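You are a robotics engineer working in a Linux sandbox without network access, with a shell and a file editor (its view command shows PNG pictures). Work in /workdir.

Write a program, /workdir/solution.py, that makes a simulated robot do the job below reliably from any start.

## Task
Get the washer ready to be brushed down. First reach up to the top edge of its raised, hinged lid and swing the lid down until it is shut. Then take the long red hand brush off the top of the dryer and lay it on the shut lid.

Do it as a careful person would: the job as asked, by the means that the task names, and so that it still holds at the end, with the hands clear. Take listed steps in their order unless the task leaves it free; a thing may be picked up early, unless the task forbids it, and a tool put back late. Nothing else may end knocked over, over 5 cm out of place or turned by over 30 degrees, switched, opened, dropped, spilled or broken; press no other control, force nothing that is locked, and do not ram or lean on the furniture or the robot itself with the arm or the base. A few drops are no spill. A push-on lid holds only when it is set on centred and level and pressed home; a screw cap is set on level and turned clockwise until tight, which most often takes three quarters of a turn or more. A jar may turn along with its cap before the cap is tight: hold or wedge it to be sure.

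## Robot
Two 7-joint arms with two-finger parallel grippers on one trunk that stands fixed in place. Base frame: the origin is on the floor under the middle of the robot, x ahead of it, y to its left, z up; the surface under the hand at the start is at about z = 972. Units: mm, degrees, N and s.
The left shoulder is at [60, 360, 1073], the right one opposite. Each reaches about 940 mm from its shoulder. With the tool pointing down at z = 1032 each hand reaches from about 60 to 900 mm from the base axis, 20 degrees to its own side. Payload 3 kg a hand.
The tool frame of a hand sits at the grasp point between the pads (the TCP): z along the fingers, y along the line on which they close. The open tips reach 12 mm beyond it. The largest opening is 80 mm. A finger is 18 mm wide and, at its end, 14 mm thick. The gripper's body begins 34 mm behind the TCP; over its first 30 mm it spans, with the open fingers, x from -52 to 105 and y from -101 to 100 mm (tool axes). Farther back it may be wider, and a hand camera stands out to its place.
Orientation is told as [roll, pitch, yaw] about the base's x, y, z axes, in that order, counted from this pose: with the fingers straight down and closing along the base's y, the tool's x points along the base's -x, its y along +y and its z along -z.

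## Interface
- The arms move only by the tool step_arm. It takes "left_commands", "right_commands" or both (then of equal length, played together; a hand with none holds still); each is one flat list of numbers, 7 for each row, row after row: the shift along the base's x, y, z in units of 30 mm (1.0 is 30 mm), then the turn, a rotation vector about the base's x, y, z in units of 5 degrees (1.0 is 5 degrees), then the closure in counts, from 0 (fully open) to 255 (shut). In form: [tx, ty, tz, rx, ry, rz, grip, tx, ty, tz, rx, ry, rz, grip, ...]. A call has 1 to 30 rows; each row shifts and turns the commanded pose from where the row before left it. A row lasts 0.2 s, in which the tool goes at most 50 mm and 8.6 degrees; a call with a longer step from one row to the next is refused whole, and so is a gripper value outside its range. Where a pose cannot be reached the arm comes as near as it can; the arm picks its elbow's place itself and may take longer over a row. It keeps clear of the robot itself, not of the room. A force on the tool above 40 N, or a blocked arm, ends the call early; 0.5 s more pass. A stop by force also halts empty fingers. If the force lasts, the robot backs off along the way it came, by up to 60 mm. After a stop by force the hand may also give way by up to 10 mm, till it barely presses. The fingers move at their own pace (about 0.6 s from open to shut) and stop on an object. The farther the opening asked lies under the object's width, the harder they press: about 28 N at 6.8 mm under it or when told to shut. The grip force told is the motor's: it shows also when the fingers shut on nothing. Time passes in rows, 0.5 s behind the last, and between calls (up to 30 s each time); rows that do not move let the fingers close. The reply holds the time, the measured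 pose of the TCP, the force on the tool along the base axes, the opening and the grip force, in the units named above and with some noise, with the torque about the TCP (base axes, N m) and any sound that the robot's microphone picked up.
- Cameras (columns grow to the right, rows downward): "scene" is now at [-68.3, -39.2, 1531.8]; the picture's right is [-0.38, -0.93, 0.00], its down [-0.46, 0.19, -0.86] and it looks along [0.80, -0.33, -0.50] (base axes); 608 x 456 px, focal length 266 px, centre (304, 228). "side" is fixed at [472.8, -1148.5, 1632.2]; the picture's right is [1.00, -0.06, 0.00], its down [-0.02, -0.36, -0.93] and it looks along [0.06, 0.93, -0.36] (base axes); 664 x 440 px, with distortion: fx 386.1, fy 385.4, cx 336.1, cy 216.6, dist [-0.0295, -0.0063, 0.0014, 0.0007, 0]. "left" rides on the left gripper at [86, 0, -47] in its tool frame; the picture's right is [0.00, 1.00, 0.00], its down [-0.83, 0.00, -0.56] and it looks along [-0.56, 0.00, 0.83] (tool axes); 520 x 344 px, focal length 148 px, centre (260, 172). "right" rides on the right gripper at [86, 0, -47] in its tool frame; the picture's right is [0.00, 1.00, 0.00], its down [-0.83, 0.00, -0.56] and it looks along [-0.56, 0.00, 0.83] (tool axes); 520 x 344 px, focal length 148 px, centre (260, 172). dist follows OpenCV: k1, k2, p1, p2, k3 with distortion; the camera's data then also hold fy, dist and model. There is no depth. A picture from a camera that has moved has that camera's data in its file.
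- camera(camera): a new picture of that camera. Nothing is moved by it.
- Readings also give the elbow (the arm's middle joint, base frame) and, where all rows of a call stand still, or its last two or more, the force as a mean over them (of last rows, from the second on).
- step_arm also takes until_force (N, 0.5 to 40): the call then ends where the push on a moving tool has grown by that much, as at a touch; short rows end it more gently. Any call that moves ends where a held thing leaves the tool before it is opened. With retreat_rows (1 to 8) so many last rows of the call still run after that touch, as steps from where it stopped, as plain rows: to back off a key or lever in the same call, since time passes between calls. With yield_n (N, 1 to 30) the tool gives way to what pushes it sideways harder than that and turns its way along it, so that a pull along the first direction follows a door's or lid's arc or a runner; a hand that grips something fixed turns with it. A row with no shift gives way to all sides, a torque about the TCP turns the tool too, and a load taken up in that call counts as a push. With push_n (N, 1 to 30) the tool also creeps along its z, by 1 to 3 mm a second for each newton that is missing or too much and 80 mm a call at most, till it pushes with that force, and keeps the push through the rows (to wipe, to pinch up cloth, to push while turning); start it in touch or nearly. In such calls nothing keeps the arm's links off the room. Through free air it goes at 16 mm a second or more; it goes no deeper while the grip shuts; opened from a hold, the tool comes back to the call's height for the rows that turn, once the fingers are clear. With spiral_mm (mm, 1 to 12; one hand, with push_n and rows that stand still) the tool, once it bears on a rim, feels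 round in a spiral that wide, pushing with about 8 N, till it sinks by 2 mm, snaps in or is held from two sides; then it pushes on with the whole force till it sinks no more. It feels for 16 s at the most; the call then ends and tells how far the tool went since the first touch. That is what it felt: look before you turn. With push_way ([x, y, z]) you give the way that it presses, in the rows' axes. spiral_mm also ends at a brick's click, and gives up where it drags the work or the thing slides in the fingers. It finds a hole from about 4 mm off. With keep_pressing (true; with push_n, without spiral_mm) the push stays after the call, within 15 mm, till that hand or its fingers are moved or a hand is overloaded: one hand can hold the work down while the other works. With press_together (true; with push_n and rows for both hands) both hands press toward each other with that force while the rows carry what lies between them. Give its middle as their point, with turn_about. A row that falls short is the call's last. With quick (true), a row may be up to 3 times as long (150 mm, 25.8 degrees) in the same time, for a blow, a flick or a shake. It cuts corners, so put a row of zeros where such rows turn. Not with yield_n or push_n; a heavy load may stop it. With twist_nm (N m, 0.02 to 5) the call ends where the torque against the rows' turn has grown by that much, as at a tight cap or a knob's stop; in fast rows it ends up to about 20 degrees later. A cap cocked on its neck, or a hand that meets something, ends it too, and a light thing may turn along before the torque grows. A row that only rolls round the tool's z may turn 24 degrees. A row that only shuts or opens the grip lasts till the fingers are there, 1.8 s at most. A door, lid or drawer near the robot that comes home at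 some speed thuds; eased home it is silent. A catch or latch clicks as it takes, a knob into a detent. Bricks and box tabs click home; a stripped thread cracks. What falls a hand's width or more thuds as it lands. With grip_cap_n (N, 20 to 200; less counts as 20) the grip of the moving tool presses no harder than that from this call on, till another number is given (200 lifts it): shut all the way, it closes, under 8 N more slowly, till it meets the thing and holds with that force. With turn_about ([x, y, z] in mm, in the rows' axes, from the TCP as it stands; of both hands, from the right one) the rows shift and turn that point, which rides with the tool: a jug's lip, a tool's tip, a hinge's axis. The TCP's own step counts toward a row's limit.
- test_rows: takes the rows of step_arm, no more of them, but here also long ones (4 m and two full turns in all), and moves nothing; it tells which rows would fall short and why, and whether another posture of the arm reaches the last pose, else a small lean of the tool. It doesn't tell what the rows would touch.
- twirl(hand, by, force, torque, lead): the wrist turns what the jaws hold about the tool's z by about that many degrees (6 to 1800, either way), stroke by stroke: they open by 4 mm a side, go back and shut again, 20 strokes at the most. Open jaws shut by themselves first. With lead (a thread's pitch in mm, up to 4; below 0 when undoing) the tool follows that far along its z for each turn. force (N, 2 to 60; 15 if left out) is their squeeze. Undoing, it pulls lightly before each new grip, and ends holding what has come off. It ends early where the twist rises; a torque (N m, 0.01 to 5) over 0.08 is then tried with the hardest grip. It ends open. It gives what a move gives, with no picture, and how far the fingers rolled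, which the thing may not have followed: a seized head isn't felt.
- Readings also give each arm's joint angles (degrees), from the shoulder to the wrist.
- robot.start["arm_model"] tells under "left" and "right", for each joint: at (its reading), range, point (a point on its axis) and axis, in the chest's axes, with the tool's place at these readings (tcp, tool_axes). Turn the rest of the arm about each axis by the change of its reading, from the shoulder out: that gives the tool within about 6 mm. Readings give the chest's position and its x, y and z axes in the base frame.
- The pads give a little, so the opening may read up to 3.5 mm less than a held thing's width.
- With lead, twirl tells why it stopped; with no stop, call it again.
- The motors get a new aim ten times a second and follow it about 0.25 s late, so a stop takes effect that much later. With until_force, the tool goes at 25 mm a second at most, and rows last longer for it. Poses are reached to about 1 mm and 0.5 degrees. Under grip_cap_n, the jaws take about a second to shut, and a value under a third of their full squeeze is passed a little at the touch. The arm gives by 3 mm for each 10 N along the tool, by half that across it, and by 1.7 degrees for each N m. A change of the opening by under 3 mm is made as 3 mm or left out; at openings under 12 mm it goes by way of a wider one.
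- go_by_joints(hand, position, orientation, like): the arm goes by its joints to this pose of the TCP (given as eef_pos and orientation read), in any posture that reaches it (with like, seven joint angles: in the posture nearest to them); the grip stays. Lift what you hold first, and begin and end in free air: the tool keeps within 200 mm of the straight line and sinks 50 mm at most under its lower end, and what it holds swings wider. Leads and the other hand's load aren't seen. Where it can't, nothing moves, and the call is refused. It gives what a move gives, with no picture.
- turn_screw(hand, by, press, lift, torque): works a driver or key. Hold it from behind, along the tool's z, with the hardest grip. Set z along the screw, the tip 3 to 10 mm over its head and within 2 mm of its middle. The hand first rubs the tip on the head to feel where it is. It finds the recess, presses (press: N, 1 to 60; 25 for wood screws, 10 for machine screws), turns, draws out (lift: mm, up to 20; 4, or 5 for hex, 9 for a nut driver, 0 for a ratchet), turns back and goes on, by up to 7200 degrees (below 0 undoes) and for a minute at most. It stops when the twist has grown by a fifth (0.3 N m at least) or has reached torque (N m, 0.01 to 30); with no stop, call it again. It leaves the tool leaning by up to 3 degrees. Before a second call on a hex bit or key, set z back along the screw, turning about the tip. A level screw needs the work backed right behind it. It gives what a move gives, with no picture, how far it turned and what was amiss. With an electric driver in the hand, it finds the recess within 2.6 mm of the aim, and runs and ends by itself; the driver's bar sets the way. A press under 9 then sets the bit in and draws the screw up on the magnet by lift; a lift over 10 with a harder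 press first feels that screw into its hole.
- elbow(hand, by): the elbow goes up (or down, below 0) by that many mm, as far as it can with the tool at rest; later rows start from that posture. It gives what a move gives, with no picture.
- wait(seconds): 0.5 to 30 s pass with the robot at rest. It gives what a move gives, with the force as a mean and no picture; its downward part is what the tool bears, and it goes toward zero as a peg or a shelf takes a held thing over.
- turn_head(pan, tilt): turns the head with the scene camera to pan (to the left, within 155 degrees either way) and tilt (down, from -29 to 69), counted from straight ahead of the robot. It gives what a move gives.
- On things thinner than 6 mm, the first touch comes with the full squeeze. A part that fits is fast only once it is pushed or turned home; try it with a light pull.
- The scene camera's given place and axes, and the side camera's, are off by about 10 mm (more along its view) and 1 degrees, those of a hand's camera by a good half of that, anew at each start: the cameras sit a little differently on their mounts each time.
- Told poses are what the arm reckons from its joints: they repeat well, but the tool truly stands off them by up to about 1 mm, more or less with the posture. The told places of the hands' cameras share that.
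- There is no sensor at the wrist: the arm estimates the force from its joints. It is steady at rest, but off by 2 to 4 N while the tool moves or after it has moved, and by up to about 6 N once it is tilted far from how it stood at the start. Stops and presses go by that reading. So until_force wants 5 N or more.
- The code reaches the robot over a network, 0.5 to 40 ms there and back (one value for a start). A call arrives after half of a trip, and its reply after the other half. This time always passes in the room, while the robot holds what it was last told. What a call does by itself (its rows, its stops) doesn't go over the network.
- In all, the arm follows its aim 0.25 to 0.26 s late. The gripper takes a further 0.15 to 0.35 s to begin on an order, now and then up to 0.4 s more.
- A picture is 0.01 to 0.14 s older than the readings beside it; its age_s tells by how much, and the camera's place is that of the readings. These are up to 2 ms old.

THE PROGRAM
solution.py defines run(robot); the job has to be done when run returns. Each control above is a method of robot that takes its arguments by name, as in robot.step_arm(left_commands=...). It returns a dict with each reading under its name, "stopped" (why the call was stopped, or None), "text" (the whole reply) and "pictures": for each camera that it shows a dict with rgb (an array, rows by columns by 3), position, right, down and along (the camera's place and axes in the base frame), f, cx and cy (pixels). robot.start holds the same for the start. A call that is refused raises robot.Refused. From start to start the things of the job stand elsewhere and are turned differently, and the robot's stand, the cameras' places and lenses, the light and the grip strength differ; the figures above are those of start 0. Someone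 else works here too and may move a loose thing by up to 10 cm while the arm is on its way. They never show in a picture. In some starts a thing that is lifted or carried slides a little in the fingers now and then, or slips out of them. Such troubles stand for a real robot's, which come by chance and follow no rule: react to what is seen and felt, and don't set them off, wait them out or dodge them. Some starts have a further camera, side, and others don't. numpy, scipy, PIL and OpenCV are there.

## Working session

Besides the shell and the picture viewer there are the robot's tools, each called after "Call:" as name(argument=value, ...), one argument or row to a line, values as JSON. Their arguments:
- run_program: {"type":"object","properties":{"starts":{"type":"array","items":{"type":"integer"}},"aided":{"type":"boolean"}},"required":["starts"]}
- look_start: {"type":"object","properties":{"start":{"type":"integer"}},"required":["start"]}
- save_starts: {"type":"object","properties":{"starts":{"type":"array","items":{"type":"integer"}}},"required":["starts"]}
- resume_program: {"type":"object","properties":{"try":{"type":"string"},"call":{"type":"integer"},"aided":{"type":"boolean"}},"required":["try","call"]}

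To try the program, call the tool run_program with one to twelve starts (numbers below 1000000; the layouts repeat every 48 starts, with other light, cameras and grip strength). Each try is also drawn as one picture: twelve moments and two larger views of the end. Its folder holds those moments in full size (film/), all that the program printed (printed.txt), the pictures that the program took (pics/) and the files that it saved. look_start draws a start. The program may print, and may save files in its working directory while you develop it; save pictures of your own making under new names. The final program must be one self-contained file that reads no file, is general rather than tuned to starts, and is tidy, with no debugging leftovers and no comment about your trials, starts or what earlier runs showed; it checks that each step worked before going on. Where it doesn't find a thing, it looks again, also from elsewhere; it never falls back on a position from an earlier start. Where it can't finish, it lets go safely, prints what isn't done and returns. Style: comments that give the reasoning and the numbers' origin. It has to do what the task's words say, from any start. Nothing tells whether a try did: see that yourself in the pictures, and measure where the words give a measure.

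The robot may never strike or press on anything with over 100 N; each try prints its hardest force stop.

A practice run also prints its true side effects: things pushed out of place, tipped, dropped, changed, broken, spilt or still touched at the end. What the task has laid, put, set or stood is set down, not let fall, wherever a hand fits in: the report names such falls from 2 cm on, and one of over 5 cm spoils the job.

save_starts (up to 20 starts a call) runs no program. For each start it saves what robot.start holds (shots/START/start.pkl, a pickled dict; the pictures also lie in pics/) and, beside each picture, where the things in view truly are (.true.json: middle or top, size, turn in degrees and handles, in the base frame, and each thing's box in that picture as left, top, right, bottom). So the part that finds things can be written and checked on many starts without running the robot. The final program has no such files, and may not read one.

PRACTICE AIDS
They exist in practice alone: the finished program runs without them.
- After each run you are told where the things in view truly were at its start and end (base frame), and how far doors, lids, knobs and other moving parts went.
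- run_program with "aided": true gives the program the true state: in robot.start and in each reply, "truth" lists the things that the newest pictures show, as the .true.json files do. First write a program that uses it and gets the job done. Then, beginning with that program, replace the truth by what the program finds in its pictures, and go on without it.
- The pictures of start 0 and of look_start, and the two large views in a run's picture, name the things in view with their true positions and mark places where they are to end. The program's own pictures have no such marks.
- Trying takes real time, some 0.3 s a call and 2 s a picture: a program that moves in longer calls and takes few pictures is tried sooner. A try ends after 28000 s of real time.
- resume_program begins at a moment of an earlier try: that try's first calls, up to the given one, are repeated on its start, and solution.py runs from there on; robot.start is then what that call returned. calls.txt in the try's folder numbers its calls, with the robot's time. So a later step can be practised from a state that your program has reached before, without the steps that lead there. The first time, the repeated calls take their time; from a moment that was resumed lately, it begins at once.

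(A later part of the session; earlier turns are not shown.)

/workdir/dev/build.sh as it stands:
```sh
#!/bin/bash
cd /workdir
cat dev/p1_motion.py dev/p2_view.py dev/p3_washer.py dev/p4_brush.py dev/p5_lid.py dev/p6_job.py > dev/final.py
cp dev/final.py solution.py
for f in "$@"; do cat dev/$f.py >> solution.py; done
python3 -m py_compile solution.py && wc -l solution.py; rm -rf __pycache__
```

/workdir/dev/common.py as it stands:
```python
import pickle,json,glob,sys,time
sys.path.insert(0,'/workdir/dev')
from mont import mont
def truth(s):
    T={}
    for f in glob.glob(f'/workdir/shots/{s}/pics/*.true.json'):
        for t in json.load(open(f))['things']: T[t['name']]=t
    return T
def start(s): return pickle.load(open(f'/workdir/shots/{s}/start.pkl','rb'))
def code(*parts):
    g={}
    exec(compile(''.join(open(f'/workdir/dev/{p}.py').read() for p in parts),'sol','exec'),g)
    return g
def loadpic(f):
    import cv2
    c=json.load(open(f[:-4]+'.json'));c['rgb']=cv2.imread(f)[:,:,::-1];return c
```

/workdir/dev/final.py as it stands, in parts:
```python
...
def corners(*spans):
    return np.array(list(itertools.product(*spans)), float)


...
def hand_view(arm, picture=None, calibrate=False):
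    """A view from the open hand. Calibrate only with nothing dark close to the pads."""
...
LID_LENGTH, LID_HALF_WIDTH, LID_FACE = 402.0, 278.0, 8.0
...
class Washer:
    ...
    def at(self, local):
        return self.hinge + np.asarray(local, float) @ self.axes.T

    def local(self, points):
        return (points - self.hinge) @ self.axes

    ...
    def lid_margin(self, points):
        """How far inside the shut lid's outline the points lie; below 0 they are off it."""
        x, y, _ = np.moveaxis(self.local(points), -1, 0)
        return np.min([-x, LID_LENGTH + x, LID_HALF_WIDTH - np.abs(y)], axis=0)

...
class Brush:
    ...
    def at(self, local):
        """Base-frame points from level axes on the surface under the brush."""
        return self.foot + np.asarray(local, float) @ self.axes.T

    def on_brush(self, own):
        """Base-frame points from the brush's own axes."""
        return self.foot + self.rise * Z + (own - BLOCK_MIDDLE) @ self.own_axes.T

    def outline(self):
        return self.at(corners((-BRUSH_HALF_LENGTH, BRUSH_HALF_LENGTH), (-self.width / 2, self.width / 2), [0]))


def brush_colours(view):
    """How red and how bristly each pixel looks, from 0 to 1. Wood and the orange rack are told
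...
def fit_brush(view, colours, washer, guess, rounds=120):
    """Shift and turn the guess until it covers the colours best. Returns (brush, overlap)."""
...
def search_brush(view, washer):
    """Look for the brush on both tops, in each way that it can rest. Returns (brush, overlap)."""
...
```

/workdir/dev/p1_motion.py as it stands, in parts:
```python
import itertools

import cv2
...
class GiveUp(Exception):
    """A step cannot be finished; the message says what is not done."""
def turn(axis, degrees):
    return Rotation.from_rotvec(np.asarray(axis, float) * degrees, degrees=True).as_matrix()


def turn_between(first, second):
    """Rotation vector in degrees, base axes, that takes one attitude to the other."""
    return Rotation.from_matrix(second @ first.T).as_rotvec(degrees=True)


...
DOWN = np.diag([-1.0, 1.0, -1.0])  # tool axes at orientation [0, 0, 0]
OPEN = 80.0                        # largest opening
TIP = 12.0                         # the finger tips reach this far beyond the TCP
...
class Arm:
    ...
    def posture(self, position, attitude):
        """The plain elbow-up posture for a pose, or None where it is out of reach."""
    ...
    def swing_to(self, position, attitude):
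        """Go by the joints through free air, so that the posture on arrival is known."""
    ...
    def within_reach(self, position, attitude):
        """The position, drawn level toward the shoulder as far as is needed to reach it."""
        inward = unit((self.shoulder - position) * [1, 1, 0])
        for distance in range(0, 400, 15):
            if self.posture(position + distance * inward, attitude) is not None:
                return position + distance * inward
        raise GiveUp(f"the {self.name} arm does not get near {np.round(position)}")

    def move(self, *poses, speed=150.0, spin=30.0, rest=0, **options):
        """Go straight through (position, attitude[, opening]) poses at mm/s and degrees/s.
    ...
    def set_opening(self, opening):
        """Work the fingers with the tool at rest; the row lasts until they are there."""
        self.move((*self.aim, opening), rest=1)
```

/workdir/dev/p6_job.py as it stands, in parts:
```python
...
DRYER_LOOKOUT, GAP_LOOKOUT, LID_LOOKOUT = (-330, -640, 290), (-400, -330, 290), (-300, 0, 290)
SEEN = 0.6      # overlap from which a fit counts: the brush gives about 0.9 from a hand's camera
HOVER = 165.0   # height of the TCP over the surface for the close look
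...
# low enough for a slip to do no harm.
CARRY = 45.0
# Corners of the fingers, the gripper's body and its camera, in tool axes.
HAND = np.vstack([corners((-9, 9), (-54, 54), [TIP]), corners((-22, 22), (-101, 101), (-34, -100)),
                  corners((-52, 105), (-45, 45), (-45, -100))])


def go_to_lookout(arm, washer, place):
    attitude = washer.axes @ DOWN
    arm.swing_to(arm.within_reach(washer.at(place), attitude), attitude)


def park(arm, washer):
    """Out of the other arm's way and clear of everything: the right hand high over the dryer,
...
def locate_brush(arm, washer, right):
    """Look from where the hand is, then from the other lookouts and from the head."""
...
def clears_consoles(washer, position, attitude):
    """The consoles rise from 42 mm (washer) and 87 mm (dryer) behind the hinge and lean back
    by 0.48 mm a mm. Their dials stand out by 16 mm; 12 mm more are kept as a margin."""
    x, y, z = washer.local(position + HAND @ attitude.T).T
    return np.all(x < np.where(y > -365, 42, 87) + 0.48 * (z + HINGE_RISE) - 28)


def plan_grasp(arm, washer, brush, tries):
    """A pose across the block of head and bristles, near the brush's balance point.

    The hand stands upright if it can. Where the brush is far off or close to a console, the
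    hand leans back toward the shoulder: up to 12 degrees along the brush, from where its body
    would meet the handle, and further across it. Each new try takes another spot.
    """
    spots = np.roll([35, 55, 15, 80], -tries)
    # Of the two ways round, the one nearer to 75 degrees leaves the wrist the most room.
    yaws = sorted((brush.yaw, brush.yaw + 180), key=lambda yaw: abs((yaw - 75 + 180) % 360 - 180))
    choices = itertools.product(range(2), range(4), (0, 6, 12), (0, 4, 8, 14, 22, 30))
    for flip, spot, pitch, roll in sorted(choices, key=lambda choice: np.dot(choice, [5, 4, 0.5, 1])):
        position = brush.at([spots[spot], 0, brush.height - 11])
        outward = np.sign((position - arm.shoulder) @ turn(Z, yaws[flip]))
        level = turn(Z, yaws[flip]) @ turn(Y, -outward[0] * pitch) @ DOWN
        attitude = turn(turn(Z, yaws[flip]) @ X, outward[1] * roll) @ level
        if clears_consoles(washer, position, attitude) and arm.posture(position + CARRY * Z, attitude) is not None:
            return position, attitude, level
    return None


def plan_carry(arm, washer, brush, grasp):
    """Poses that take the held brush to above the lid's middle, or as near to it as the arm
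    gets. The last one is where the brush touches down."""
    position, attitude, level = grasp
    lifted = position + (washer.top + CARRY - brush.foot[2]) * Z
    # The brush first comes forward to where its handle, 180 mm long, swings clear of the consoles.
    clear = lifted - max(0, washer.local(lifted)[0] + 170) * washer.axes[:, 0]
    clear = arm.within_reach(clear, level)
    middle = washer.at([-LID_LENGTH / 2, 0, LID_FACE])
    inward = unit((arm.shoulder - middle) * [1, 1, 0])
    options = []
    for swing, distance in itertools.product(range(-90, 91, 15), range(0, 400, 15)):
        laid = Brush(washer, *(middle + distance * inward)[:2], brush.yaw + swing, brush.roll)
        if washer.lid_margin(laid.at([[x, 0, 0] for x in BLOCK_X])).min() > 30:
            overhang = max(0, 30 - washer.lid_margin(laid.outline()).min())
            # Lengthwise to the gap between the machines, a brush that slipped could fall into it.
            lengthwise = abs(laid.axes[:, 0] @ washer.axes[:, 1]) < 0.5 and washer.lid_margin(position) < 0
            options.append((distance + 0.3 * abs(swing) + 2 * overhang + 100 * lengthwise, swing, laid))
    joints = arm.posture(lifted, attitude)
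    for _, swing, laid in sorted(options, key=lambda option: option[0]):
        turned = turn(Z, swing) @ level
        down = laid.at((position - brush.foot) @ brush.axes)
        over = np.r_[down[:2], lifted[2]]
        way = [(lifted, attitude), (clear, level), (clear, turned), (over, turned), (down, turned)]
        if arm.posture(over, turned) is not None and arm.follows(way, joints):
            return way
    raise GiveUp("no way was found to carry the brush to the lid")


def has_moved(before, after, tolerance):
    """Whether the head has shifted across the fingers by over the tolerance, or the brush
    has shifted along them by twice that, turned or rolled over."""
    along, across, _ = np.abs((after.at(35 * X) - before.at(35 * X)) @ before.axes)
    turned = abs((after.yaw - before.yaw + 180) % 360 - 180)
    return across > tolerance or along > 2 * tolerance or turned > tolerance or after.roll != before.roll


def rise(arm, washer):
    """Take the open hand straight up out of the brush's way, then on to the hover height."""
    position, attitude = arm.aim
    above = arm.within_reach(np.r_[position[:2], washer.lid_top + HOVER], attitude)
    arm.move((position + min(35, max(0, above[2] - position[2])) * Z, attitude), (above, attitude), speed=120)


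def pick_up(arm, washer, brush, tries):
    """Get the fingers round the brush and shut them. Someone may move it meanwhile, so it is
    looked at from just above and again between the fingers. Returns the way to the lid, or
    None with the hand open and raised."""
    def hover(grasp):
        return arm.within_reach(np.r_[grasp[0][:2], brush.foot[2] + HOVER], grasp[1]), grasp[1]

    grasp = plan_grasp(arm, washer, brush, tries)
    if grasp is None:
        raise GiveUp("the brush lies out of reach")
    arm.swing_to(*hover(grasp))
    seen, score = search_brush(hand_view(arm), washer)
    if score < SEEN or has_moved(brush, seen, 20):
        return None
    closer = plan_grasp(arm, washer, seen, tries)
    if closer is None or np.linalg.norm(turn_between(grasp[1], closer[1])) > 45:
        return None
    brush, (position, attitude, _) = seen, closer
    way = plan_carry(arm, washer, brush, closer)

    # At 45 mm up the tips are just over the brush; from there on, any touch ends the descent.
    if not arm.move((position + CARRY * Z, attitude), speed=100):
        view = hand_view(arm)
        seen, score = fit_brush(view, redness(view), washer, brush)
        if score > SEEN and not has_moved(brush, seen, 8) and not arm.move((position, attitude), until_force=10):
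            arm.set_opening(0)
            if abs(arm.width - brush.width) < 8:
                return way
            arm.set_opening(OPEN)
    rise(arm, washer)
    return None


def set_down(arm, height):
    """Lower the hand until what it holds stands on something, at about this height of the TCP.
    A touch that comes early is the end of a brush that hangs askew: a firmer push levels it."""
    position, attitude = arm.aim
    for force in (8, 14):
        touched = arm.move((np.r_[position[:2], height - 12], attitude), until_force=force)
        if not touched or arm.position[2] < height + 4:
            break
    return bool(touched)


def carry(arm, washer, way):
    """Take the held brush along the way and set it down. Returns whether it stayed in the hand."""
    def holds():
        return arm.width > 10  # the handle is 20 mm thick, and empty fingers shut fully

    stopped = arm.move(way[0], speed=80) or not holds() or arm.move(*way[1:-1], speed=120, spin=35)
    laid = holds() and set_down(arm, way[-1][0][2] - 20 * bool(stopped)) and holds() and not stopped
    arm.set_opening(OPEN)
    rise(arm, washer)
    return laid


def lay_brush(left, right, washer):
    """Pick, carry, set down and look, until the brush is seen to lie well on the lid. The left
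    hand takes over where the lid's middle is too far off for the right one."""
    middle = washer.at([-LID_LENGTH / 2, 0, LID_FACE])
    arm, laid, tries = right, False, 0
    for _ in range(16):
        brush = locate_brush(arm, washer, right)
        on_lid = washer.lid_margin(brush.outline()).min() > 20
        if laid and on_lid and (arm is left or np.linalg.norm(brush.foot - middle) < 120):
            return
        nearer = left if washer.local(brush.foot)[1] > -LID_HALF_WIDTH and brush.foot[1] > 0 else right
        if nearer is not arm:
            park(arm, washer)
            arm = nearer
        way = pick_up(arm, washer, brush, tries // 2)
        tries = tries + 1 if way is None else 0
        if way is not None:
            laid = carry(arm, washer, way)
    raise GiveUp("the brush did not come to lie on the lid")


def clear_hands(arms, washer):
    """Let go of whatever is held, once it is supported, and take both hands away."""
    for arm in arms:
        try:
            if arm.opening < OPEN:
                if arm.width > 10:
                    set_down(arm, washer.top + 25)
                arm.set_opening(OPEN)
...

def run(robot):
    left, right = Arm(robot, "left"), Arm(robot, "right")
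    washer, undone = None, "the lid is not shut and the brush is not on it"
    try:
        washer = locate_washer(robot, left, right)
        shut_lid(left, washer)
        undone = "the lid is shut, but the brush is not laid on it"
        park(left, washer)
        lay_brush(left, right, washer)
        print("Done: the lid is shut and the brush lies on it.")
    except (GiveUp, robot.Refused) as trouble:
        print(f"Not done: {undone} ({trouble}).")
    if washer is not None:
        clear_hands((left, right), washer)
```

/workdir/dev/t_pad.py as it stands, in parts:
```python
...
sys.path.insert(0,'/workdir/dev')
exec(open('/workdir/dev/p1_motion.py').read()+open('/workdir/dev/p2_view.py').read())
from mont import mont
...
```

Call:
run_program(
  starts=[0],
  aided=true,
)

```text
start 0: the program ran to its end; ended at 173 s after 120 calls; force stops 0; side effects: none; picture: runs/015_start0/film.png
truly, at the start (base frame, mm): washer lid middle [796.0, 49.0, 1189.0], turned to 92.0 degrees (shut 0.0, open 104.0); hand brush middle [607.0, -532.0, 1011.0], turned 18.0 degrees; washer start button middle [862.0, -190.0, 1056.0], slid to -0.0 (shut 0.0, open 5.0); dryer heat dial middle [904.0, -456.0, 1058.0], turned to 0.0 degrees (shut 0.0, open 120.0)
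truly, at the end (base frame, mm): washer lid middle [796.0, 49.0, 1189.0], turned to 92.0 degrees (shut 0.0, open 104.0); hand brush middle [517.0, -630.0, 1002.0], turned 23.0 degrees; laundry soap bar middle [550.0, -845.0, 987.0], turned -90.0 degrees; dryer wrinkle care dial middle [904.0, -556.0, 1058.0], turned to 0.0 degrees (shut 0.0, open 60.0); dryer heat dial middle [904.0, -456.0, 1058.0], turned to 0.0 degrees (shut 0.0, open 120.0); dryer timer dial middle [904.0, -696.0, 1058.0], turned to -0.0 degrees (shut 0.0, open 180.0)
truly, parts that move: washer lid turns from 0 (shut) to 104 (open) degrees: 92 at the start, 92 to 92 on the way, 92 at the end; washer start button slides from 0 (shut) to 5 (open) mm: -0 at the start, -0 to -0 on the way, -0 at the end; dryer heat dial turns from 0 (shut) to 120 (open) degrees: 0 at the start, 0 to 0 on the way, 0 at the end; dryer wrinkle care dial turns from 0 (shut) to 60 (open) degrees: 0 at the start, 0 to 0 on the way, 0 at the end; dryer timer dial turns from 0 (shut) to 180 (open) degrees: -0 at the start, -0 to -0 on the way, -0 at the end; dryer start button slides from 0 (shut) to 5 (open) mm: -0 at the start, -0 to -0 on the way, -0 at the end; dryer door turns from 0 (shut) to 115 (open) degrees: 0 at the start, 0 to 0 on the way, 0 at the end
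 518. -540. 1075.] w 22.1 23.5 [([560.0, -525.0, 1056.0], 20.0, 0)] 
  down [ 518. -540. 1030.] w 22.1 23.0 [([561.0, -526.0, 1011.0], 20.0, 0)] t hand): the force on the to
  open [ 518. -540. 1129.] w 79.9 0.1 [([560.0, -526.0, 1011.0], 20.0, 0)] 
found [ 558. -522.  972.] 21 0 0.92
topple shut [ 592. -510. 1023.] w 38.0 27.9 [([559.0, -523.0, 1011.0], 20.0, 4)] 
  moved [ 518. -540. 1068.] w 38.0 27.9 [([485.0, -549.0, 1057.0], 20.0, 10)] 
  down [ 518. -540. 1022.] w 37.3 27.8 [([486.0, -550.0, 1011.0], 20.0, 9)] t hand): the force on the to
  open [ 518. -539. 1122.] w 79.9 0.1 [([517.0, -630.0, 1002.0], 23.0, 177)] 
found [ 513. -629.  972.] 24 180 0.89
backblock shut [ 546. -615. 1027.] w 28.4 0.0 [([517.0, -630.0, 1002.0], 23.0, 177)] 
  moved [ 518. -540. 1072.] w 28.4 0.1 [([517.0, -630.0, 1002.0], 23.0, 177)] 
  down [ 518. -540. 1004.] w 28.4 0.1 [([517.0, -630.0, 1002.0], 23.0, 177)] t hand): the force on the to
  open [ 518. -540. 1105.] w 79.9 0.1 [([517.0, -630.0, 1002.0], 23.0, 177)] 
found [ 514. -628.  972.] 24 180 0.88
backblock low shut [ 547. -613. 1020.] w 29.4 0.1 [([517.0, -630.0, 1002.0], 23.0, 177)] 
  moved [ 517. -540. 1065.] w 29.4 0.0 [([517.0, -630.0, 1002.0], 23.0, 177)] 
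  down [ 518. -540. 1004.] w 29.4 0.1 [([517.0, -630.0, 1002.0], 23.0, 177)] t hand): the force on the to
  open [ 518. -539. 1104.] w 79.9 0.0 [([517.0, -630.0, 1002.0], 23.0, 177)] 
found [ 514. -629.  972.] 24 180 0.88
backblock lean shut [ 547. -614. 1026.] w 29.0 0.4 [([517.0, -630.0, 1002.0], 23.0, 177)] 
  moved [ 518. -540. 1072.] w 29.0 0.0 [([517.0, -630.0, 1002.0], 23.0, 177)] 
  down [ 518. -539.  992.] w 29.0 0.1 [([517.0, -630.0, 1002.0], 23.0, 177)] 
  open [ 518. -540. 1092.] w 79.9 0.0 [([517.0, -630.0, 1002.0], 23.0, 177)] 
found [ 513. -629.  972.] 24 180 0.88
backblock lean shut [ 546. -614. 1027.] w 29.4 0.3 [([517.0, -630.0, 1002.0], 23.0, 177)] 
  moved [ 518. -540. 1072.] w 29.0 0.0 [([517.0, -630.0, 1002.0], 23.0, 177)] 
  down [ 518. -540.  992.] w 29.0 0.1 [([517.0, -630.0, 1002.0], 23.0, 177)] 
  open [ 518. -540. 1092.] w 79.9 0.0 [([517.0, -630.0, 1002.0], 23.0, 177)] 
found [ 513. -629.  972.] 24 180 0.89
backblock lean shut [ 546. -614. 1027.] w 28.4 0.1 [([517.0, -630.0, 1002.0], 23.0, 177)] 
  moved [ 518. -540. 1072.] w 28.4 0.0 [([517.0, -630.0, 1002.0], 23.0, 177)] 
  down [ 518. -540.  991.] w 28.4 0.0 [([517.0, -630.0, 1002.0], 23.0, 177)] 
  open [ 518. -540. 1092.] w 79.9 0.0 [([517.0, -630.0, 1002.0], 23.0, 177)]
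```

```bash
cd /workdir; cat runs/015_start0/printed.txt | cut -c1-110
```

```text
found [ 606. -528.  972.] 19 0 0.9
keepall shut [ 639. -516. 1024.] w 38.0 25.6 [([606.0, -529.0, 1011.0], 18.0, 4)] 
  moved [ 518. -539. 1068.] w 38.0 25.4 [([485.0, -551.0, 1055.0], 18.0, 4)] 
  down [ 518. -540. 1023.] w 37.6 24.5 [([485.0, -552.0, 1011.0], 19.0, 5)] t hand): the force on the to
  open [ 517. -539. 1123.] w 79.5 0.0 [([486.0, -555.0, 1011.0], 19.0, 0)] 
found [ 483. -554.  972.] 20 0 0.94
uphandle shut [ 443. -568. 1030.] w 22.1 23.1 [([486.0, -554.0, 1011.0], 19.0, 0)] 
  moved [ 518. -540. 1075.] w 22.1 23.5 [([560.0, -525.0, 1056.0], 20.0, 0)] 
  down [ 518. -540. 1030.] w 22.1 23.0 [([561.0, -526.0, 1011.0], 20.0, 0)] t hand): the force on the to
  open [ 518. -540. 1129.] w 79.9 0.1 [([560.0, -526.0, 1011.0], 20.0, 0)] 
found [ 558. -522.  972.] 21 0 0.92
topple shut [ 592. -510. 1023.] w 38.0 27.9 [([559.0, -523.0, 1011.0], 20.0, 4)] 
  moved [ 518. -540. 1068.] w 38.0 27.9 [([485.0, -549.0, 1057.0], 20.0, 10)] 
  down [ 518. -540. 1022.] w 37.3 27.8 [([486.0, -550.0, 1011.0], 20.0, 9)] t hand): the force on the to
  open [ 518. -539. 1122.] w 79.9 0.1 [([517.0, -630.0, 1002.0], 23.0, 177)] 
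found [ 513. -629.  972.] 24 180 0.89
backblock shut [ 546. -615. 1027.] w 28.4 0.0 [([517.0, -630.0, 1002.0], 23.0, 177)] 
  moved [ 518. -540. 1072.] w 28.4 0.1 [([517.0, -630.0, 1002.0], 23.0, 177)] 
  down [ 518. -540. 1004.] w 28.4 0.1 [([517.0, -630.0, 1002.0], 23.0, 177)] t hand): the force on the to
  open [ 518. -540. 1105.] w 79.9 0.1 [([517.0, -630.0, 1002.0], 23.0, 177)] 
found [ 514. -628.  972.] 24 180 0.88
backblock low shut [ 547. -613. 1020.] w 29.4 0.1 [([517.0, -630.0, 1002.0], 23.0, 177)] 
  moved [ 517. -540. 1065.] w 29.4 0.0 [([517.0, -630.0, 1002.0], 23.0, 177)] 
  down [ 518. -540. 1004.] w 29.4 0.1 [([517.0, -630.0, 1002.0], 23.0, 177)] t hand): the force on the to
  open [ 518. -539. 1104.] w 79.9 0.0 [([517.0, -630.0, 1002.0], 23.0, 177)] 
found [ 514. -629.  972.] 24 180 0.88
backblock lean shut [ 547. -614. 1026.] w 29.0 0.4 [([517.0, -630.0, 1002.0], 23.0, 177)] 
  moved [ 518. -540. 1072.] w 29.0 0.0 [([517.0, -630.0, 1002.0], 23.0, 177)] 
  down [ 518. -539.  992.] w 29.0 0.1 [([517.0, -630.0, 1002.0], 23.0, 177)] 
  open [ 518. -540. 1092.] w 79.9 0.0 [([517.0, -630.0, 1002.0], 23.0, 177)] 
found [ 513. -629.  972.] 24 180 0.88
backblock lean shut [ 546. -614. 1027.] w 29.4 0.3 [([517.0, -630.0, 1002.0], 23.0, 177)] 
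  moved [ 518. -540. 1072.] w 29.0 0.0 [([517.0, -630.0, 1002.0], 23.0, 177)] 
  down [ 518. -540.  992.] w 29.0 0.1 [([517.0, -630.0, 1002.0], 23.0, 177)] 
  open [ 518. -540. 1092.] w 79.9 0.0 [([517.0, -630.0, 1002.0], 23.0, 177)] 
found [ 513. -629.  972.] 24 180 0.89
backblock lean shut [ 546. -614. 1027.] w 28.4 0.1 [([517.0, -630.0, 1002.0], 23.0, 177)] 
  moved [ 518. -540. 1072.] w 28.4 0.0 [([517.0, -630.0, 1002.0], 23.0, 177)] 
  down [ 518. -540.  991.] w 28.4 0.0 [([517.0, -630.0, 1002.0], 23.0, 177)] 
  open [ 518. -540. 1092.] w 79.9 0.0 [([517.0, -630.0, 1002.0], 23.0, 177)] 
```

```bash
cd /workdir; for s in 8 1 4 7; do grep -B7 "press_lid" runs/012_start$s/log.txt | cut -c1-210 | sed 's/q\[[^]]*\]//; s/stopped in row//; s/(left hand): the force on the tool//' | sed -n 3,6p; echo; done; cat dev/t8.py
```

```text
  40.3 left move [ 416.3  137.3 1033.8] err[-0.3  0.5  0.4] F[-3.3, 0.8, -1.5] w0.0   
  43.9 left move [ 416.2  136.8 1004.3] err[0. 0. 0.] F[-4.1, -0.5, 2.8] w0.2   15  passed its limit at 40 N (the readings are from 
  44.8 left move [ 417.   136.5 1027.5] err[ 0.4 -0.3  0.1] F[-4.2, 0.6, -0.3] w0.0   
  47.8 left move [ 417.3  136.8 1004.2] err[0. 0. 0.] F[-2.7, -0.8, 1.6] w0.0   12  changed by as much as was asked; the commanded p

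  41.0 left move [ 413.7  135.5 1035.1] err[-0.5 -0.1  0.1] F[1.2, 0.0, -0.9] w0.0   
  44.5 left move [ 413.9  135.1 1004.2] err[-0.3 -0.5  5.2] F[-2.8, -0.6, 10.7] w0.0   ['heard: click']
  45.7 left move [ 414.   135.7 1028.7] err[-0.2  0.1 -0.3] F[0.2, -0.1, -0.4] w0.0   
  48.8 left move [ 414.1  135.8 1004. ] err[0. 0. 0.] F[1.1, 0.2, 1.9] w0.0   13  changed by as much as was asked; the commanded pos

  41.6 left move [ 514.7  266.2 1033.3] err[-0.3  0.4  0.4] F[1.9, 1.9, 0.4] w0.0   
  45.2 left move [ 514.7  266.3 1003.9] err[-0.3  0.5  7. ] F[-3.3, 2.0, 15.6] w0.0   ['heard: click']
  46.3 left move [ 514.5  266.2 1026.8] err[-0.5  0.4 -0.1] F[2.2, 2.0, -1.1] w0.0   
  49.3 left move [ 515.1  265.7 1003.7] err[0. 0. 0.] F[2.4, 2.3, -0.3] w0.0   13  changed by as much as was asked; the commanded po

  40.0 left move [ 515.7  268.3 1035.8] err[ 0.1 -0.2  0.3] F[0.1, 1.1, 0.0] w0.0   
  43.6 left move [ 515.1  268.2 1004.4] err[-0.5 -0.3  4.9] F[-3.2, 2.2, 12.2] w0.0   ['heard: click']
  44.7 left move [ 515.   268.  1030.1] err[-0.6 -0.5  0.6] F[0.1, 0.4, -1.6] w0.0   
  47.9 left move [ 515.2  268.2 1004.3] err[0. 0. 0.] F[-0.6, 0.9, 0.3] w0.0   13  changed by as much as was asked; the commanded po

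from common import *
globals().update(code('p1_motion','p2_view','p3_washer','p4_brush','p5_lid','p6_job'))
np.set_printoptions(precision=0,suppress=True,linewidth=200)
E=lambda v:Rotation.from_matrix(v@DOWN).as_euler('xyz',degrees=True)
for s in range(32):
    class Rb: start=start(s)
    L,R=Arm(Rb,'left'),Arm(Rb,'right');T=truth(s);W=Washer(T['washer lid']['pivot'],0)
    B=T['hand brush'];c=np.array(B['centre']);d=c-np.array(B['handles'][0]);b=Brush(W,c[0],c[1],np.degrees(np.arctan2(d[1],d[0])),0)
    t=time.time();h=plan_hold(L,W,92);t1=time.time();g=plan_grasp(R,W,b,0);t2=time.time();w=plan_carry(R,W,b,g)
    ok=[L.posture(W.at(p),A) is not None for p,A in(((-170,40,380),turn(Y,-60)@DOWN),((-230,-20,390),turn(Y,-60)@DOWN),((-330,60,330),DOWN),((-372,h.y,20),turn(Z,-90)@DOWN),((-372,h.y,150),turn(Z,-90)@DOWN))]
    print(s,W.hinge[:2],h.y,h.last_slope,all(ok),'grasp',((g[0]-b.foot)@b.axes)[0].round(),E(g[1]),'place',W.local(w[-1][0])[:2]+[201,0],E(w[-1][1]),f"{t1-t:.1f} {t2-t1:.1f} {time.time()-t2:.1f}")
```

```bash
cd /workdir; cp dev/p6_job.py dev/p6_old.py; python3 - <<'E'
p='/workdir/dev/p6_job.py';s=open(p).read()
def between(a,b,new):
    global s
    i=s.index(a);j=s.index(b);s=s[:i]+new+s[j:]
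s=s.replace('''SEEN = 0.6      # overlap from which a fit counts: the brush gives about 0.9 from a hand's camera''',
'''SEEN = 0.55     # overlap from which a fit counts: the brush gives 0.7 to 0.95 from a hand's camera''')
s=s.replace('''CARRY = 45.0
''','''CARRY = 45.0
SQUEEZE = 8.0   # mm asked under a thing's width: the full grip, yet empty fingers shut no farther
''')
s=s.replace('''

def go_to_lookout(''','''# Grips for each rest, the best first: the TCP in the brush's own axes, the width there, and the
# leans toward the handle's end that keep the gripper's body off the brush. Standing, it is held
# by the head, near its balance point at x = 35. Lying, the handle is easier to get round.
GRIPS = {0: [((x, 0, 51), 36, (0, 6, -6, 12, -12)) for x in (35, 55, 15, 80)],
         90: [((x, 0, 60), 22, (0, -6, 10, 20)) for x in (-42, -55, -34)] + [((35, 0, 30), 61, (0, 6, -6))],
         180: [((x, 0, 49), 22, (12, 22)) for x in (-45, -58, -37)] + [((-45, 0, 44), 22, [0])]}
# The attitude is the hand's as it grips, the level one that in which the brush then hangs level.
Grasp = collections.namedtuple("Grasp", "position attitude level width opening")


def go_to_lookout(''',1).replace('''(-45, -100))])
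# Grips''','''(-45, -100))])
# Grips''')
between('def plan_grasp','def plan_carry','''def plan_grasp(arm, washer, brush, tries):
    """The best grip that the arm reaches, or None. Each new try begins with another one.

    The hand stands upright if it can. Where the brush is far off or close to a console, the
    hand leans along the brush or rolls across it, back toward the shoulder.
    """
    grips = GRIPS[abs(brush.roll)]
    # Of the two ways round, the one nearer to 75 degrees leaves the wrist the most room.
    yaws = sorted((brush.yaw, brush.yaw + 180), key=lambda yaw: abs((yaw - 75 + 180) % 360 - 180))
    choices = [(5 * flip + 4 * ((rank - tries) % len(grips)) + abs(lean) / 2 + roll, yaw, own, width, lean, roll)
               for flip, yaw in enumerate(yaws) for rank, (own, width, leans) in enumerate(grips)
               for lean in leans for roll in (0, 4, 8, 14, 22, 30)]
    along, across = brush.axes.T[:2]
    for _, yaw, own, width, lean, roll in sorted(choices):
        position, opening = brush.on_brush(np.array(own)), min(OPEN, 2 * width + 8)
        axis = along * np.sign((position - arm.shoulder) @ across)
        attitude = turn(axis, roll) @ turn(across, -lean) @ turn(Z, yaw) @ DOWN
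        # The open finger tips, 14 mm thick, keep 4 mm over the surface; 9 mm higher they still grip.
        tips = position + corners((-9, 9), (-opening / 2 - 14, opening / 2 + 14), [TIP]) @ attitude.T
        lift = max(0, brush.foot[2] + 4 - tips[:, 2].min())
        position = position + lift * Z
        if (lift < 9 and clears_consoles(washer, position, attitude)
                and arm.posture(position + CARRY * Z, attitude) is not None):
            # Rolled fingers tilt the brush by up to 4 degrees before friction locks it. That is
            # taken back, because on its bristles it topples from about 8 degrees.
            return Grasp(position, attitude, turn(axis, -min(3.5, roll / 3)) @ attitude, width, opening)
    return None


''')
s=s.replace("    position, attitude, level = grasp\n","    position, attitude, level = grasp[:3]\n")
between('def pick_up','def set_down','''def pick_up(arm, washer, brush, tries):
    """Get the fingers round the brush and shut them. Someone may move it meanwhile, so it is
    looked at from above and again from just over it. Returns the way to the lid, or None with
    the hand open and raised."""
    rough = plan_grasp(arm, washer, brush, tries)
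    if rough is None:
        raise GiveUp("the brush lies out of reach")
    hover = np.r_[rough.position[:2], brush.foot[2] + HOVER]
    arm.swing_to(arm.within_reach(hover, rough.attitude), rough.attitude)
    seen, score = search_brush(hand_view(arm), washer)
    if score < SEEN or has_moved(brush, seen, 20):
        return None
    brush, grasp = seen, plan_grasp(arm, washer, seen, tries)
    if grasp is None or np.linalg.norm(turn_between(rough.attitude, grasp.attitude)) > 45:
        return None
    way = plan_carry(arm, washer, brush, grasp)

    # At 45 mm up the tips are just over the brush; from there on, any touch ends the descent.
    position, attitude = grasp[:2]
    if not arm.move((position + CARRY * Z, attitude), speed=100):
        view = hand_view(arm)
        seen, score = fit_brush(view, brush_colours(view), washer, brush)
        if score > SEEN and not has_moved(brush, seen, 8):
            if grasp.opening < OPEN:
                arm.set_opening(grasp.opening)
            arm.move((position, attitude), until_force=10)
            if arm.position[2] < position[2] + 6:
                arm.set_opening(grasp.width - SQUEEZE)
                if holds(arm) and arm.width < grasp.width + 6:
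                    return way
    let_go(arm, washer)
    return None


''')
between('def rise(','def pick_up','''def holds(arm):
    return arm.width > arm.opening + 3


def let_go(arm, washer):
    """Open the fingers 15 mm clear of either side, go straight up out of the brush's way, and on
    to the hover height, where they open fully."""
    arm.set_opening(min(OPEN, max(arm.opening, arm.width + 30 * holds(arm))))
    position, attitude = arm.aim
    above = arm.within_reach(np.r_[position[:2], washer.lid_top + HOVER], attitude)
    arm.move((position + np.clip(above[2] - position[2], 0, 35) * Z, attitude), (above, attitude, OPEN),
             speed=120, rest=3)


''')
between('def carry(','def run(','''def carry(arm, washer, way):
    """Take the held brush along the way and set it down. Returns whether it stayed in the hand."""
    stopped = arm.move(way[0], speed=80) or not holds(arm) or arm.move(*way[1:-1], speed=120, spin=35)
    if stopped:
        arm.move(rest=3)  # fingers that have lost the brush need this long to show it
    lowest = way[-1][0][2] - (washer.lid_top - washer.top) * bool(stopped)
    laid = holds(arm) and set_down(arm, lowest) and holds(arm) and not stopped
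    let_go(arm, washer)
    return laid


def lay_brush(left, right, washer):
    """Pick, carry, set down and look, until the brush is seen to lie well on the lid. One that
    slipped onto the lid is picked up and laid anew. The left hand takes over where the lid's
    middle is too far off for the right one."""
    middle = washer.at([-LID_LENGTH / 2, 0, LID_FACE])
    arm, laid, tries = right, False, 0
    for _ in range(20):
        brush = locate_brush(arm, washer, right)
        done = laid and washer.lid_margin(brush.outline()).min() > 20
        if done and (arm is left or np.linalg.norm(brush.foot - middle) < 120):
            return
        nearer = left if washer.local(brush.foot)[1] > -LID_HALF_WIDTH and brush.foot[1] > 0 else right
        if done and plan_grasp(nearer, washer, brush, 0) is None:
            return
        if nearer is not arm:
            park(arm, washer)
            arm = nearer
        way = pick_up(arm, washer, brush, tries // 2)
        tries = tries + 1 if way is None else 0
        if way is not None:
            laid = carry(arm, washer, way)
    raise GiveUp("the brush did not come to lie on the lid")


def clear_hands(arms, washer):
    """Let go of whatever is held, once it is supported, and take both hands away."""
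    for arm in arms:
        try:
            if holds(arm):
                set_down(arm, washer.top + 18)
            if arm.opening < OPEN or arm.position[2] < washer.top + HOVER - 10:
                let_go(arm, washer)
            park(arm, washer)
        except (GiveUp, arm.robot.Refused) as trouble:
            print(f"The {arm.name} hand could not be taken away: {trouble}")


''')
open(p,'w').write(s)
p='/workdir/dev/p1_motion.py';s=open(p).read()
s=s.replace("import itertools\n","import collections\nimport itertools\n",1);open(p,'w').write(s)
E
cd dev; python3 t8.py | cut -c1-150
```

```text
0 [788.  50.] 85 57 True grasp 35.0 [ 0.  0. 19.] place [29. 19.] [ 0.  0. 34.] 0.0 0.0 0.0
1 [788.  50.] 85 57 True grasp 35.0 [ 0.  0. -1.] place [ 30. -18.] [  0.   0. -31.] 0.0 0.0 0.0
2 [788.  50.] 85 57 True grasp 35.0 [ 0.  0. -7.] place [-28.  21.] [  0.   0. -37.] 0.0 0.0 0.0
3 [838.  50.] 85 57 True grasp 35.0 [  0.   6. 124.] place [-20.  29.] [  0.   6. 124.] 0.0 0.0 0.0
4 [888. 350.] -85 57 True grasp 35.0 [ 0.  0. 87.] place [-137. -122.] [ 0.  0. 87.] 0.0 0.0 0.4
5 [788.   0.] 85 57 True grasp 35.0 [ 0.  0. 47.] place [24. 26.] [ 0.  0. 47.] 0.0 0.0 0.0
6 [888. 250.] 85 57 True grasp 35.0 [  0. -12.  76.] place [-39. -51.] [  0. -12.  61.] 0.0 0.0 0.1
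7 [888. 350.] -85 57 True grasp 35.0 [-14.   0.  75.] place [-117.  -82.] [-10.   0. 120.] 0.0 0.2 0.5
8 [788.  50.] 85 57 True grasp 35.0 [ 0.  0. 65.] place [-15. -32.] [ 0.  0. 65.] 0.0 0.0 0.0
9 [788. 250.] -85 57 True grasp 35.0 [0. 0. 2.] place [ -1. -52.] [  0.   0. -58.] 0.0 0.0 0.1
10 [888. 250.] 85 57 True grasp 35.0 [  0.   6. 152.] place [-62. -50.] [   0.    6. -148.] 0.0 0.0 0.1
11 [838. 300.] -85 57 True grasp 35.0 [  0.   0. 145.] place [-61. -89.] [ 0.  0. 70.] 0.0 0.0 0.1
12 [888. 250.] 85 57 True grasp 35.0 [ 0.  0. 88.] place [-64. -86.] [ 0.  0. 73.] 0.0 0.0 0.1
13 [838. 200.] -85 57 True grasp 35.0 [ 0.  0. 38.] place [  0. -48.] [  0.   0. -52.] 0.0 0.0 0.1
14 [788.  50.] 85 57 True grasp 35.0 [  0.   0. 144.] place [ 28. -21.] [  0.   0. 144.] 0.0 0.0 0.0
15 [788.  50.] 85 57 True grasp 35.0 [ 0.  0. 42.] place [26. 23.] [ 0.  0. 42.] 0.0 0.0 0.0
16 [788.  50.] 85 57 True grasp 35.0 [  0.   0. 159.] place [-28.  21.] [  0.   0. 144.] 0.0 0.0 0.0
17 [838. 100.] 85 57 True grasp 35.0 [0. 0. 3.] place [29. 19.] [ 0.  0. 33.] 0.0 0.0 0.1
18 [838. 400.] -85 57 True grasp 35.0 [ 0.  0. 46.] place [ -84. -168.] [  0.   0. -44.] 0.0 0.0 0.6
19 [788.  50.] 85 57 True grasp 35.0 [  0.   0. 136.] place [-25.  24.] [  0.   0. 136.] 0.0 0.0 0.0
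20 [838. 400.] -85 57 True grasp 35.0 [  0.   0. -12.] place [-106. -151.] [ 0.  0. 63.] 0.0 0.0 0.3
21 [788.  50.] 85 57 True grasp 35.0 [ 0.  0. 38.] place [28. 21.] [ 0.  0. 38.] 0.0 0.0 0.0
22 [788.  50.] 85 57 True grasp 35.0 [0. 0. 9.] place [-27. -22.] [ 0.  0. 39.] 0.0 0.0 0.0
23 [788.  50.] 85 57 True grasp 35.0 [  0.   0. 116.] place [-15.  31.] [  0.   0. 116.] 0.0 0.0 0.0
24 [788.  50.] 85 57 True grasp 35.0 [ 0.  0. 61.] place [-17. -31.] [ 0.  0. 61.] 0.0 0.0 0.0
25 [838. 300.] -85 57 True grasp 35.0 [ 0.  0. 70.] place [-94. -59.] [  0.   0. 115.] 0.0 0.0 0.2
26 [838.  50.] 85 57 True grasp 35.0 [ 0.  0. 47.] place [-24. -26.] [ 0.  0. 47.] 0.0 0.0 0.0
27 [888. 250.] 85 57 True grasp 35.0 [0. 0. 5.] place [-76. -79.] [ 0.  0. 50.] 0.0 0.0 0.1
28 [788. 250.] -85 57 True grasp 35.0 [ 0.  0. 60.] place [-18. -30.] [ 0.  0. 60.] 0.0 0.0 0.1
29 [888. 250.] 85 57 True grasp 35.0 [ 0. -6.  1.] place [ -57. -103.] [  0.  -6. -59.] 0.0 0.0 0.3
30 [788.  50.] 85 57 True grasp 35.0 [ 0.  0. 44.] place [25. 24.] [ 0.  0. 44.] 0.0 0.0 0.0
31 [788.  50.] 85 57 True grasp 35.0 [  0.   0. 121.] place [ 18. -30.] [  0.   0. 121.] 0.0 0.0 0.1
```

```bash
cd /workdir; python3 - <<'E'
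p='/workdir/dev/p6_job.py';s=open(p).read()
s=s.replace("min(OPEN, max(arm.opening, arm.width + 30 * holds(arm)))","min(OPEN, arm.width + 30)")
s=s.replace('''        if not touched or arm.position[2] < height + 4:
            break
    return bool(touched)
''','''        if not touched or not holds(arm) or arm.position[2] < height + 4:
            break
    return bool(touched) and holds(arm)
''')
s=s.replace("set_down(arm, lowest) and holds(arm) and not stopped","set_down(arm, lowest) and not stopped")
open(p,'w').write(s)
E
dev/build.sh dbg
```

```text
984 solution.py
```

Call:
run_program(
  starts=[5,7,8,9,10,11],
)

```text
start 5: the program ran to its end; ended at 85 s after 41 calls; force stops 0; side effects: none; picture: runs/016_start5/film.png
truly, at the start (base frame, mm): washer lid middle [796.0, -1.0, 1189.0], turned to 92.0 degrees (shut 0.0, open 104.0); hand brush middle [670.0, -689.0, 1011.0], turned 48.0 degrees; washer start button middle [862.0, -240.0, 1056.0], slid to -0.0 (shut 0.0, open 5.0); dryer heat dial middle [904.0, -506.0, 1058.0], turned to 0.0 degrees (shut 0.0, open 120.0)
truly, at the end (base frame, mm): washer lid middle [583.0, -1.0, 985.0], turned to -0.0 degrees (shut 0.0, open 104.0); hand brush middle [590.0, 8.0, 1031.0], turned 48.0 degrees; laundry soap bar middle [514.0, -700.0, 987.0], turned -90.0 degrees
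truly, parts that move: washer lid turns from 0 (shut) to 104 (open) degrees: 92 at the start, -0 to 92 on the way, -0 at the end; washer start button slides from 0 (shut) to 5 (open) mm: -0 at the start, -0 to -0 on the way, -0 at the end; dryer heat dial turns from 0 (shut) to 120 (open) degrees: 0 at the start, 0 to 0 on the way, 0 at the end; dryer wrinkle care dial turns from 0 (shut) to 60 (open) degrees: 0 at the start, 0 to 0 on the way, 0 at the end; dryer timer dial turns from 0 (shut) to 180 (open) degrees: -0 at the start, -0 to -0 on the way, -0 at the end; dryer start button slides from 0 (shut) to 5 (open) mm: -0 at the start, -0 to -0 on the way, -0 at the end; washer cycle dial turns from 0 (shut) to 250 (open) degrees: 0 at the start, 0 to 0 on the way, 0 at the end; washer temperature dial turns from 0 (shut) to 120 (open) degrees: 0 at the start, 0 to 0 on the way, 0 at the end
Done: the lid is shut and the brush lies on it.

start 7: the program ran to its end; ended at 105 s after 54 calls; force stops 0; side effects: none; picture: runs/016_start7/film.png
truly, at the start (base frame, mm): washer lid middle [896.0, 349.0, 1189.0], turned to 92.0 degrees (shut 0.0, open 104.0); hand brush middle [863.0, -394.0, 1011.0], turned 75.0 degrees; laundry soap bar middle [650.0, -489.0, 987.0], turned -90.0 degrees
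truly, at the end (base frame, mm): washer lid middle [683.0, 349.0, 985.0], turned to -0.0 degrees (shut 0.0, open 104.0); hand brush middle [689.0, 347.0, 1031.0], turned 120.0 degrees; laundry soap bar middle [650.0, -489.0, 987.0], turned -90.0 degrees
truly, parts that move: washer lid turns from 0 (shut) to 104 (open) degrees: 92 at the start, -0 to 92 on the way, -0 at the end; washer load size dial turns from 0 (shut) to 120 (open) degrees: 60 at the start, 60 to 60 on the way, 60 at the end; washer start button slides from 0 (shut) to 5 (open) mm: -0 at the start, -0 to -0 on the way, -0 at the end; dryer timer dial turns from 0 (shut) to 180 (open) degrees: -0 at the start, -0 to -0 on the way, -0 at the end; dryer wrinkle care dial turns from 0 (shut) to 60 (open) degrees: 0 at the start, 0 to 0 on the way, 0 at the end; dryer heat dial turns from 0 (shut) to 120 (open) degrees: 0 at the start, 0 to 0 on the way, 0 at the end; dryer start button slides from 0 (shut) to 5 (open) mm: -0 at the start, -0 to -0 on the way, -0 at the end; cold supply valve turns from 0 (shut) to 270 (open) degrees: 270 at the start, 270 to 270 on the way, 270 at the end
Done: the lid is shut and the brush lies on it.

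start 8: the program ran to its end; ended at 103 s after 56 calls; force stops 0; side effects: none; picture: runs/016_start8/film.png
truly, at the start (base frame, mm): washer lid middle [796.0, 49.0, 1189.0], turned to 92.0 degrees (shut 0.0, open 104.0); hand brush middle [704.0, -730.0, 1011.0], turned -115.0 degrees; washer load size dial middle [858.0, 295.0, 1058.0], turned to 60.0 degrees (shut 0.0, open 120.0); dryer heat dial middle [904.0, -456.0, 1058.0], turned to 0.0 degrees (shut 0.0, open 120.0)
truly, at the end (base frame, mm): washer lid middle [583.0, 49.0, 985.0], turned to -0.0 degrees (shut 0.0, open 104.0); hand brush middle [600.0, 49.0, 1010.0], turned -96.0 degrees; laundry soap bar middle [550.0, -770.0, 987.0], turned -90.0 degrees
truly, parts that move: washer lid turns from 0 (shut) to 104 (open) degrees: 92 at the start, -0 to 92 on the way, -0 at the end; washer load size dial turns from 0 (shut) to 120 (open) degrees: 60 at the start, 60 to 60 on the way, 60 at the end; dryer heat dial turns from 0 (shut) to 120 (open) degrees: 0 at the start, 0 to 0 on the way, 0 at the end; washer cycle dial turns from 0 (shut) to 250 (open) degrees: 0 at the start, 0 to 0 on the way, 0 at the end; washer temperature dial turns from 0 (shut) to 120 (open) degrees: 0 at the start, 0 to 0 on the way, 0 at the end; dryer timer dial turns from 0 (shut) to 180 (open) degrees: -0 at the start, -0 to -0 on the way, -0 at the end; dryer start button slides from 0 (shut) to 5 (open) mm: -0 at the start, -0 to -0 on the way, -0 at the end; dryer wrinkle care dial turns from 0 (shut) to 60 (open) degrees: 0 at the start, 0 to 0 on the way, 0 at the end
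Done: the lid is shut and the brush lies on it.

start 9: the program ran to its end; ended at 82 s after 40 calls; force stops 0; side effects: none; picture: runs/016_start9/film.png
truly, at the start (base frame, mm): washer lid middle [796.0, 249.0, 1189.0], turned to 92.0 degrees (shut 0.0, open 104.0); hand brush middle [477.0, -243.0, 1011.0], turned 2.0 degrees; laundry soap bar middle [708.0, -450.0, 987.0], turned -90.0 degrees; dryer wrinkle care dial middle [904.0, -356.0, 1058.0], turned to 0.0 degrees (shut 0.0, open 60.0); dryer heat dial middle [904.0, -256.0, 1058.0], turned to 0.0 degrees (shut 0.0, open 120.0); dryer timer dial middle [904.0, -496.0, 1058.0], turned to -0.0 degrees (shut 0.0, open 180.0)
truly, at the end (base frame, mm): washer lid middle [583.0, 249.0, 985.0], turned to -0.0 degrees (shut 0.0, open 104.0); hand brush middle [571.0, 223.0, 1031.0], turned -58.0 degrees; laundry soap bar middle [708.0, -450.0, 987.0], turned -90.0 degrees
truly, parts that move: washer lid turns from 0 (shut) to 104 (open) degrees: 92 at the start, -0 to 92 on the way, -0 at the end; dryer wrinkle care dial turns from 0 (shut) to 60 (open) degrees: 0 at the start, 0 to 0 on the way, 0 at the end; dryer heat dial turns from 0 (shut) to 120 (open) degrees: 0 at the start, 0 to 0 on the way, 0 at the end; dryer timer dial turns from 0 (shut) to 180 (open) degrees: -0 at the start, -0 to -0 on the way, -0 at the end; washer load size dial turns from 0 (shut) to 120 (open) degrees: 60 at the start, 60 to 60 on the way, 60 at the end; washer start button slides from 0 (shut) to 5 (open) mm: -0 at the start, -0 to -0 on the way, -0 at the end; washer cycle dial turns from 0 (shut) to 250 (open) degrees: 0 at the start, 0 to 0 on the way, 0 at the end
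Done: the lid is shut and the brush lies on it.

start 10: the program ran to its end; ended at 133 s after 67 calls; force stops 0; side effects: none; picture: runs/016_start10/film.png
truly, at the start (base frame, mm): washer lid middle [896.0, 249.0, 1189.0], turned to 92.0 degrees (shut 0.0, open 104.0); hand brush middle [851.0, -211.0, 1011.0], turned 152.0 degrees; laundry soap bar middle [650.0, -481.0, 987.0], turned -90.0 degrees
truly, at the end (base frame, mm): washer lid middle [683.0, 249.0, 985.0], turned to -0.0 degrees (shut 0.0, open 104.0); hand brush middle [678.0, 240.0, 1010.0], turned 142.0 degrees; laundry soap bar middle [650.0, -481.0, 987.0], turned -90.0 degrees
truly, parts that move: washer lid turns from 0 (shut) to 104 (open) degrees: 92 at the start, -0 to 92 on the way, -0 at the end; washer load size dial turns from 0 (shut) to 120 (open) degrees: 60 at the start, 60 to 60 on the way, 60 at the end; dryer heat dial turns from 0 (shut) to 120 (open) degrees: 0 at the start, 0 to 0 on the way, 0 at the end; dryer wrinkle care dial turns from 0 (shut) to 60 (open) degrees: 0 at the start, 0 to 0 on the way, 0 at the end; washer start button slides from 0 (shut) to 5 (open) mm: -0 at the start, -0 to -0 on the way, -0 at the end; dryer timer dial turns from 0 (shut) to 180 (open) degrees: -0 at the start, -0 to -0 on the way, -0 at the end; washer cycle dial turns from 0 (shut) to 250 (open) degrees: 0 at the start, 0 to 0 on the way, 0 at the end
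Done: the lid is shut and the brush lies on it.

start 11: the program ran to its end; ended at 82 s after 40 calls; force stops 0; side effects: none; picture: runs/016_start11/film.png
truly, at the start (base frame, mm): washer lid middle [846.0, 299.0, 1189.0], turned to 92.0 degrees (shut 0.0, open 104.0); hand brush middle [698.0, -164.0, 1011.0], turned -35.0 degrees; laundry soap bar middle [600.0, -489.0, 987.0], turned -90.0 degrees
truly, at the end (base frame, mm): washer lid middle [633.0, 299.0, 985.0], turned to -0.0 degrees (shut 0.0, open 104.0); hand brush middle [583.0, 249.0, 1031.0], turned -95.0 degrees; laundry soap bar middle [600.0, -489.0, 987.0], turned -90.0 degrees
truly, parts that move: washer lid turns from 0 (shut) to 104 (open) degrees: 92 at the start, -0 to 92 on the way, -0 at the end; washer load size dial turns from 0 (shut) to 120 (open) degrees: 60 at the start, 60 to 60 on the way, 60 at the end; washer start button slides from 0 (shut) to 5 (open) mm: -0 at the start, -0 to -0 on the way, -0 at the end; dryer heat dial turns from 0 (shut) to 120 (open) degrees: 0 at the start, 0 to 0 on the way, 0 at the end; dryer wrinkle care dial turns from 0 (shut) to 60 (open) degrees: 0 at the start, 0 to 0 on the way, 0 at the end; dryer timer dial turns from 0 (shut) to 180 (open) degrees: -0 at the start, -0 to -0 on the way, -0 at the end; washer cycle dial turns from 0 (shut) to 250 (open) degrees: -0 at the start, -0 to -0 on the way, -0 at the end
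Done: the lid is shut and the brush lies on it.
```

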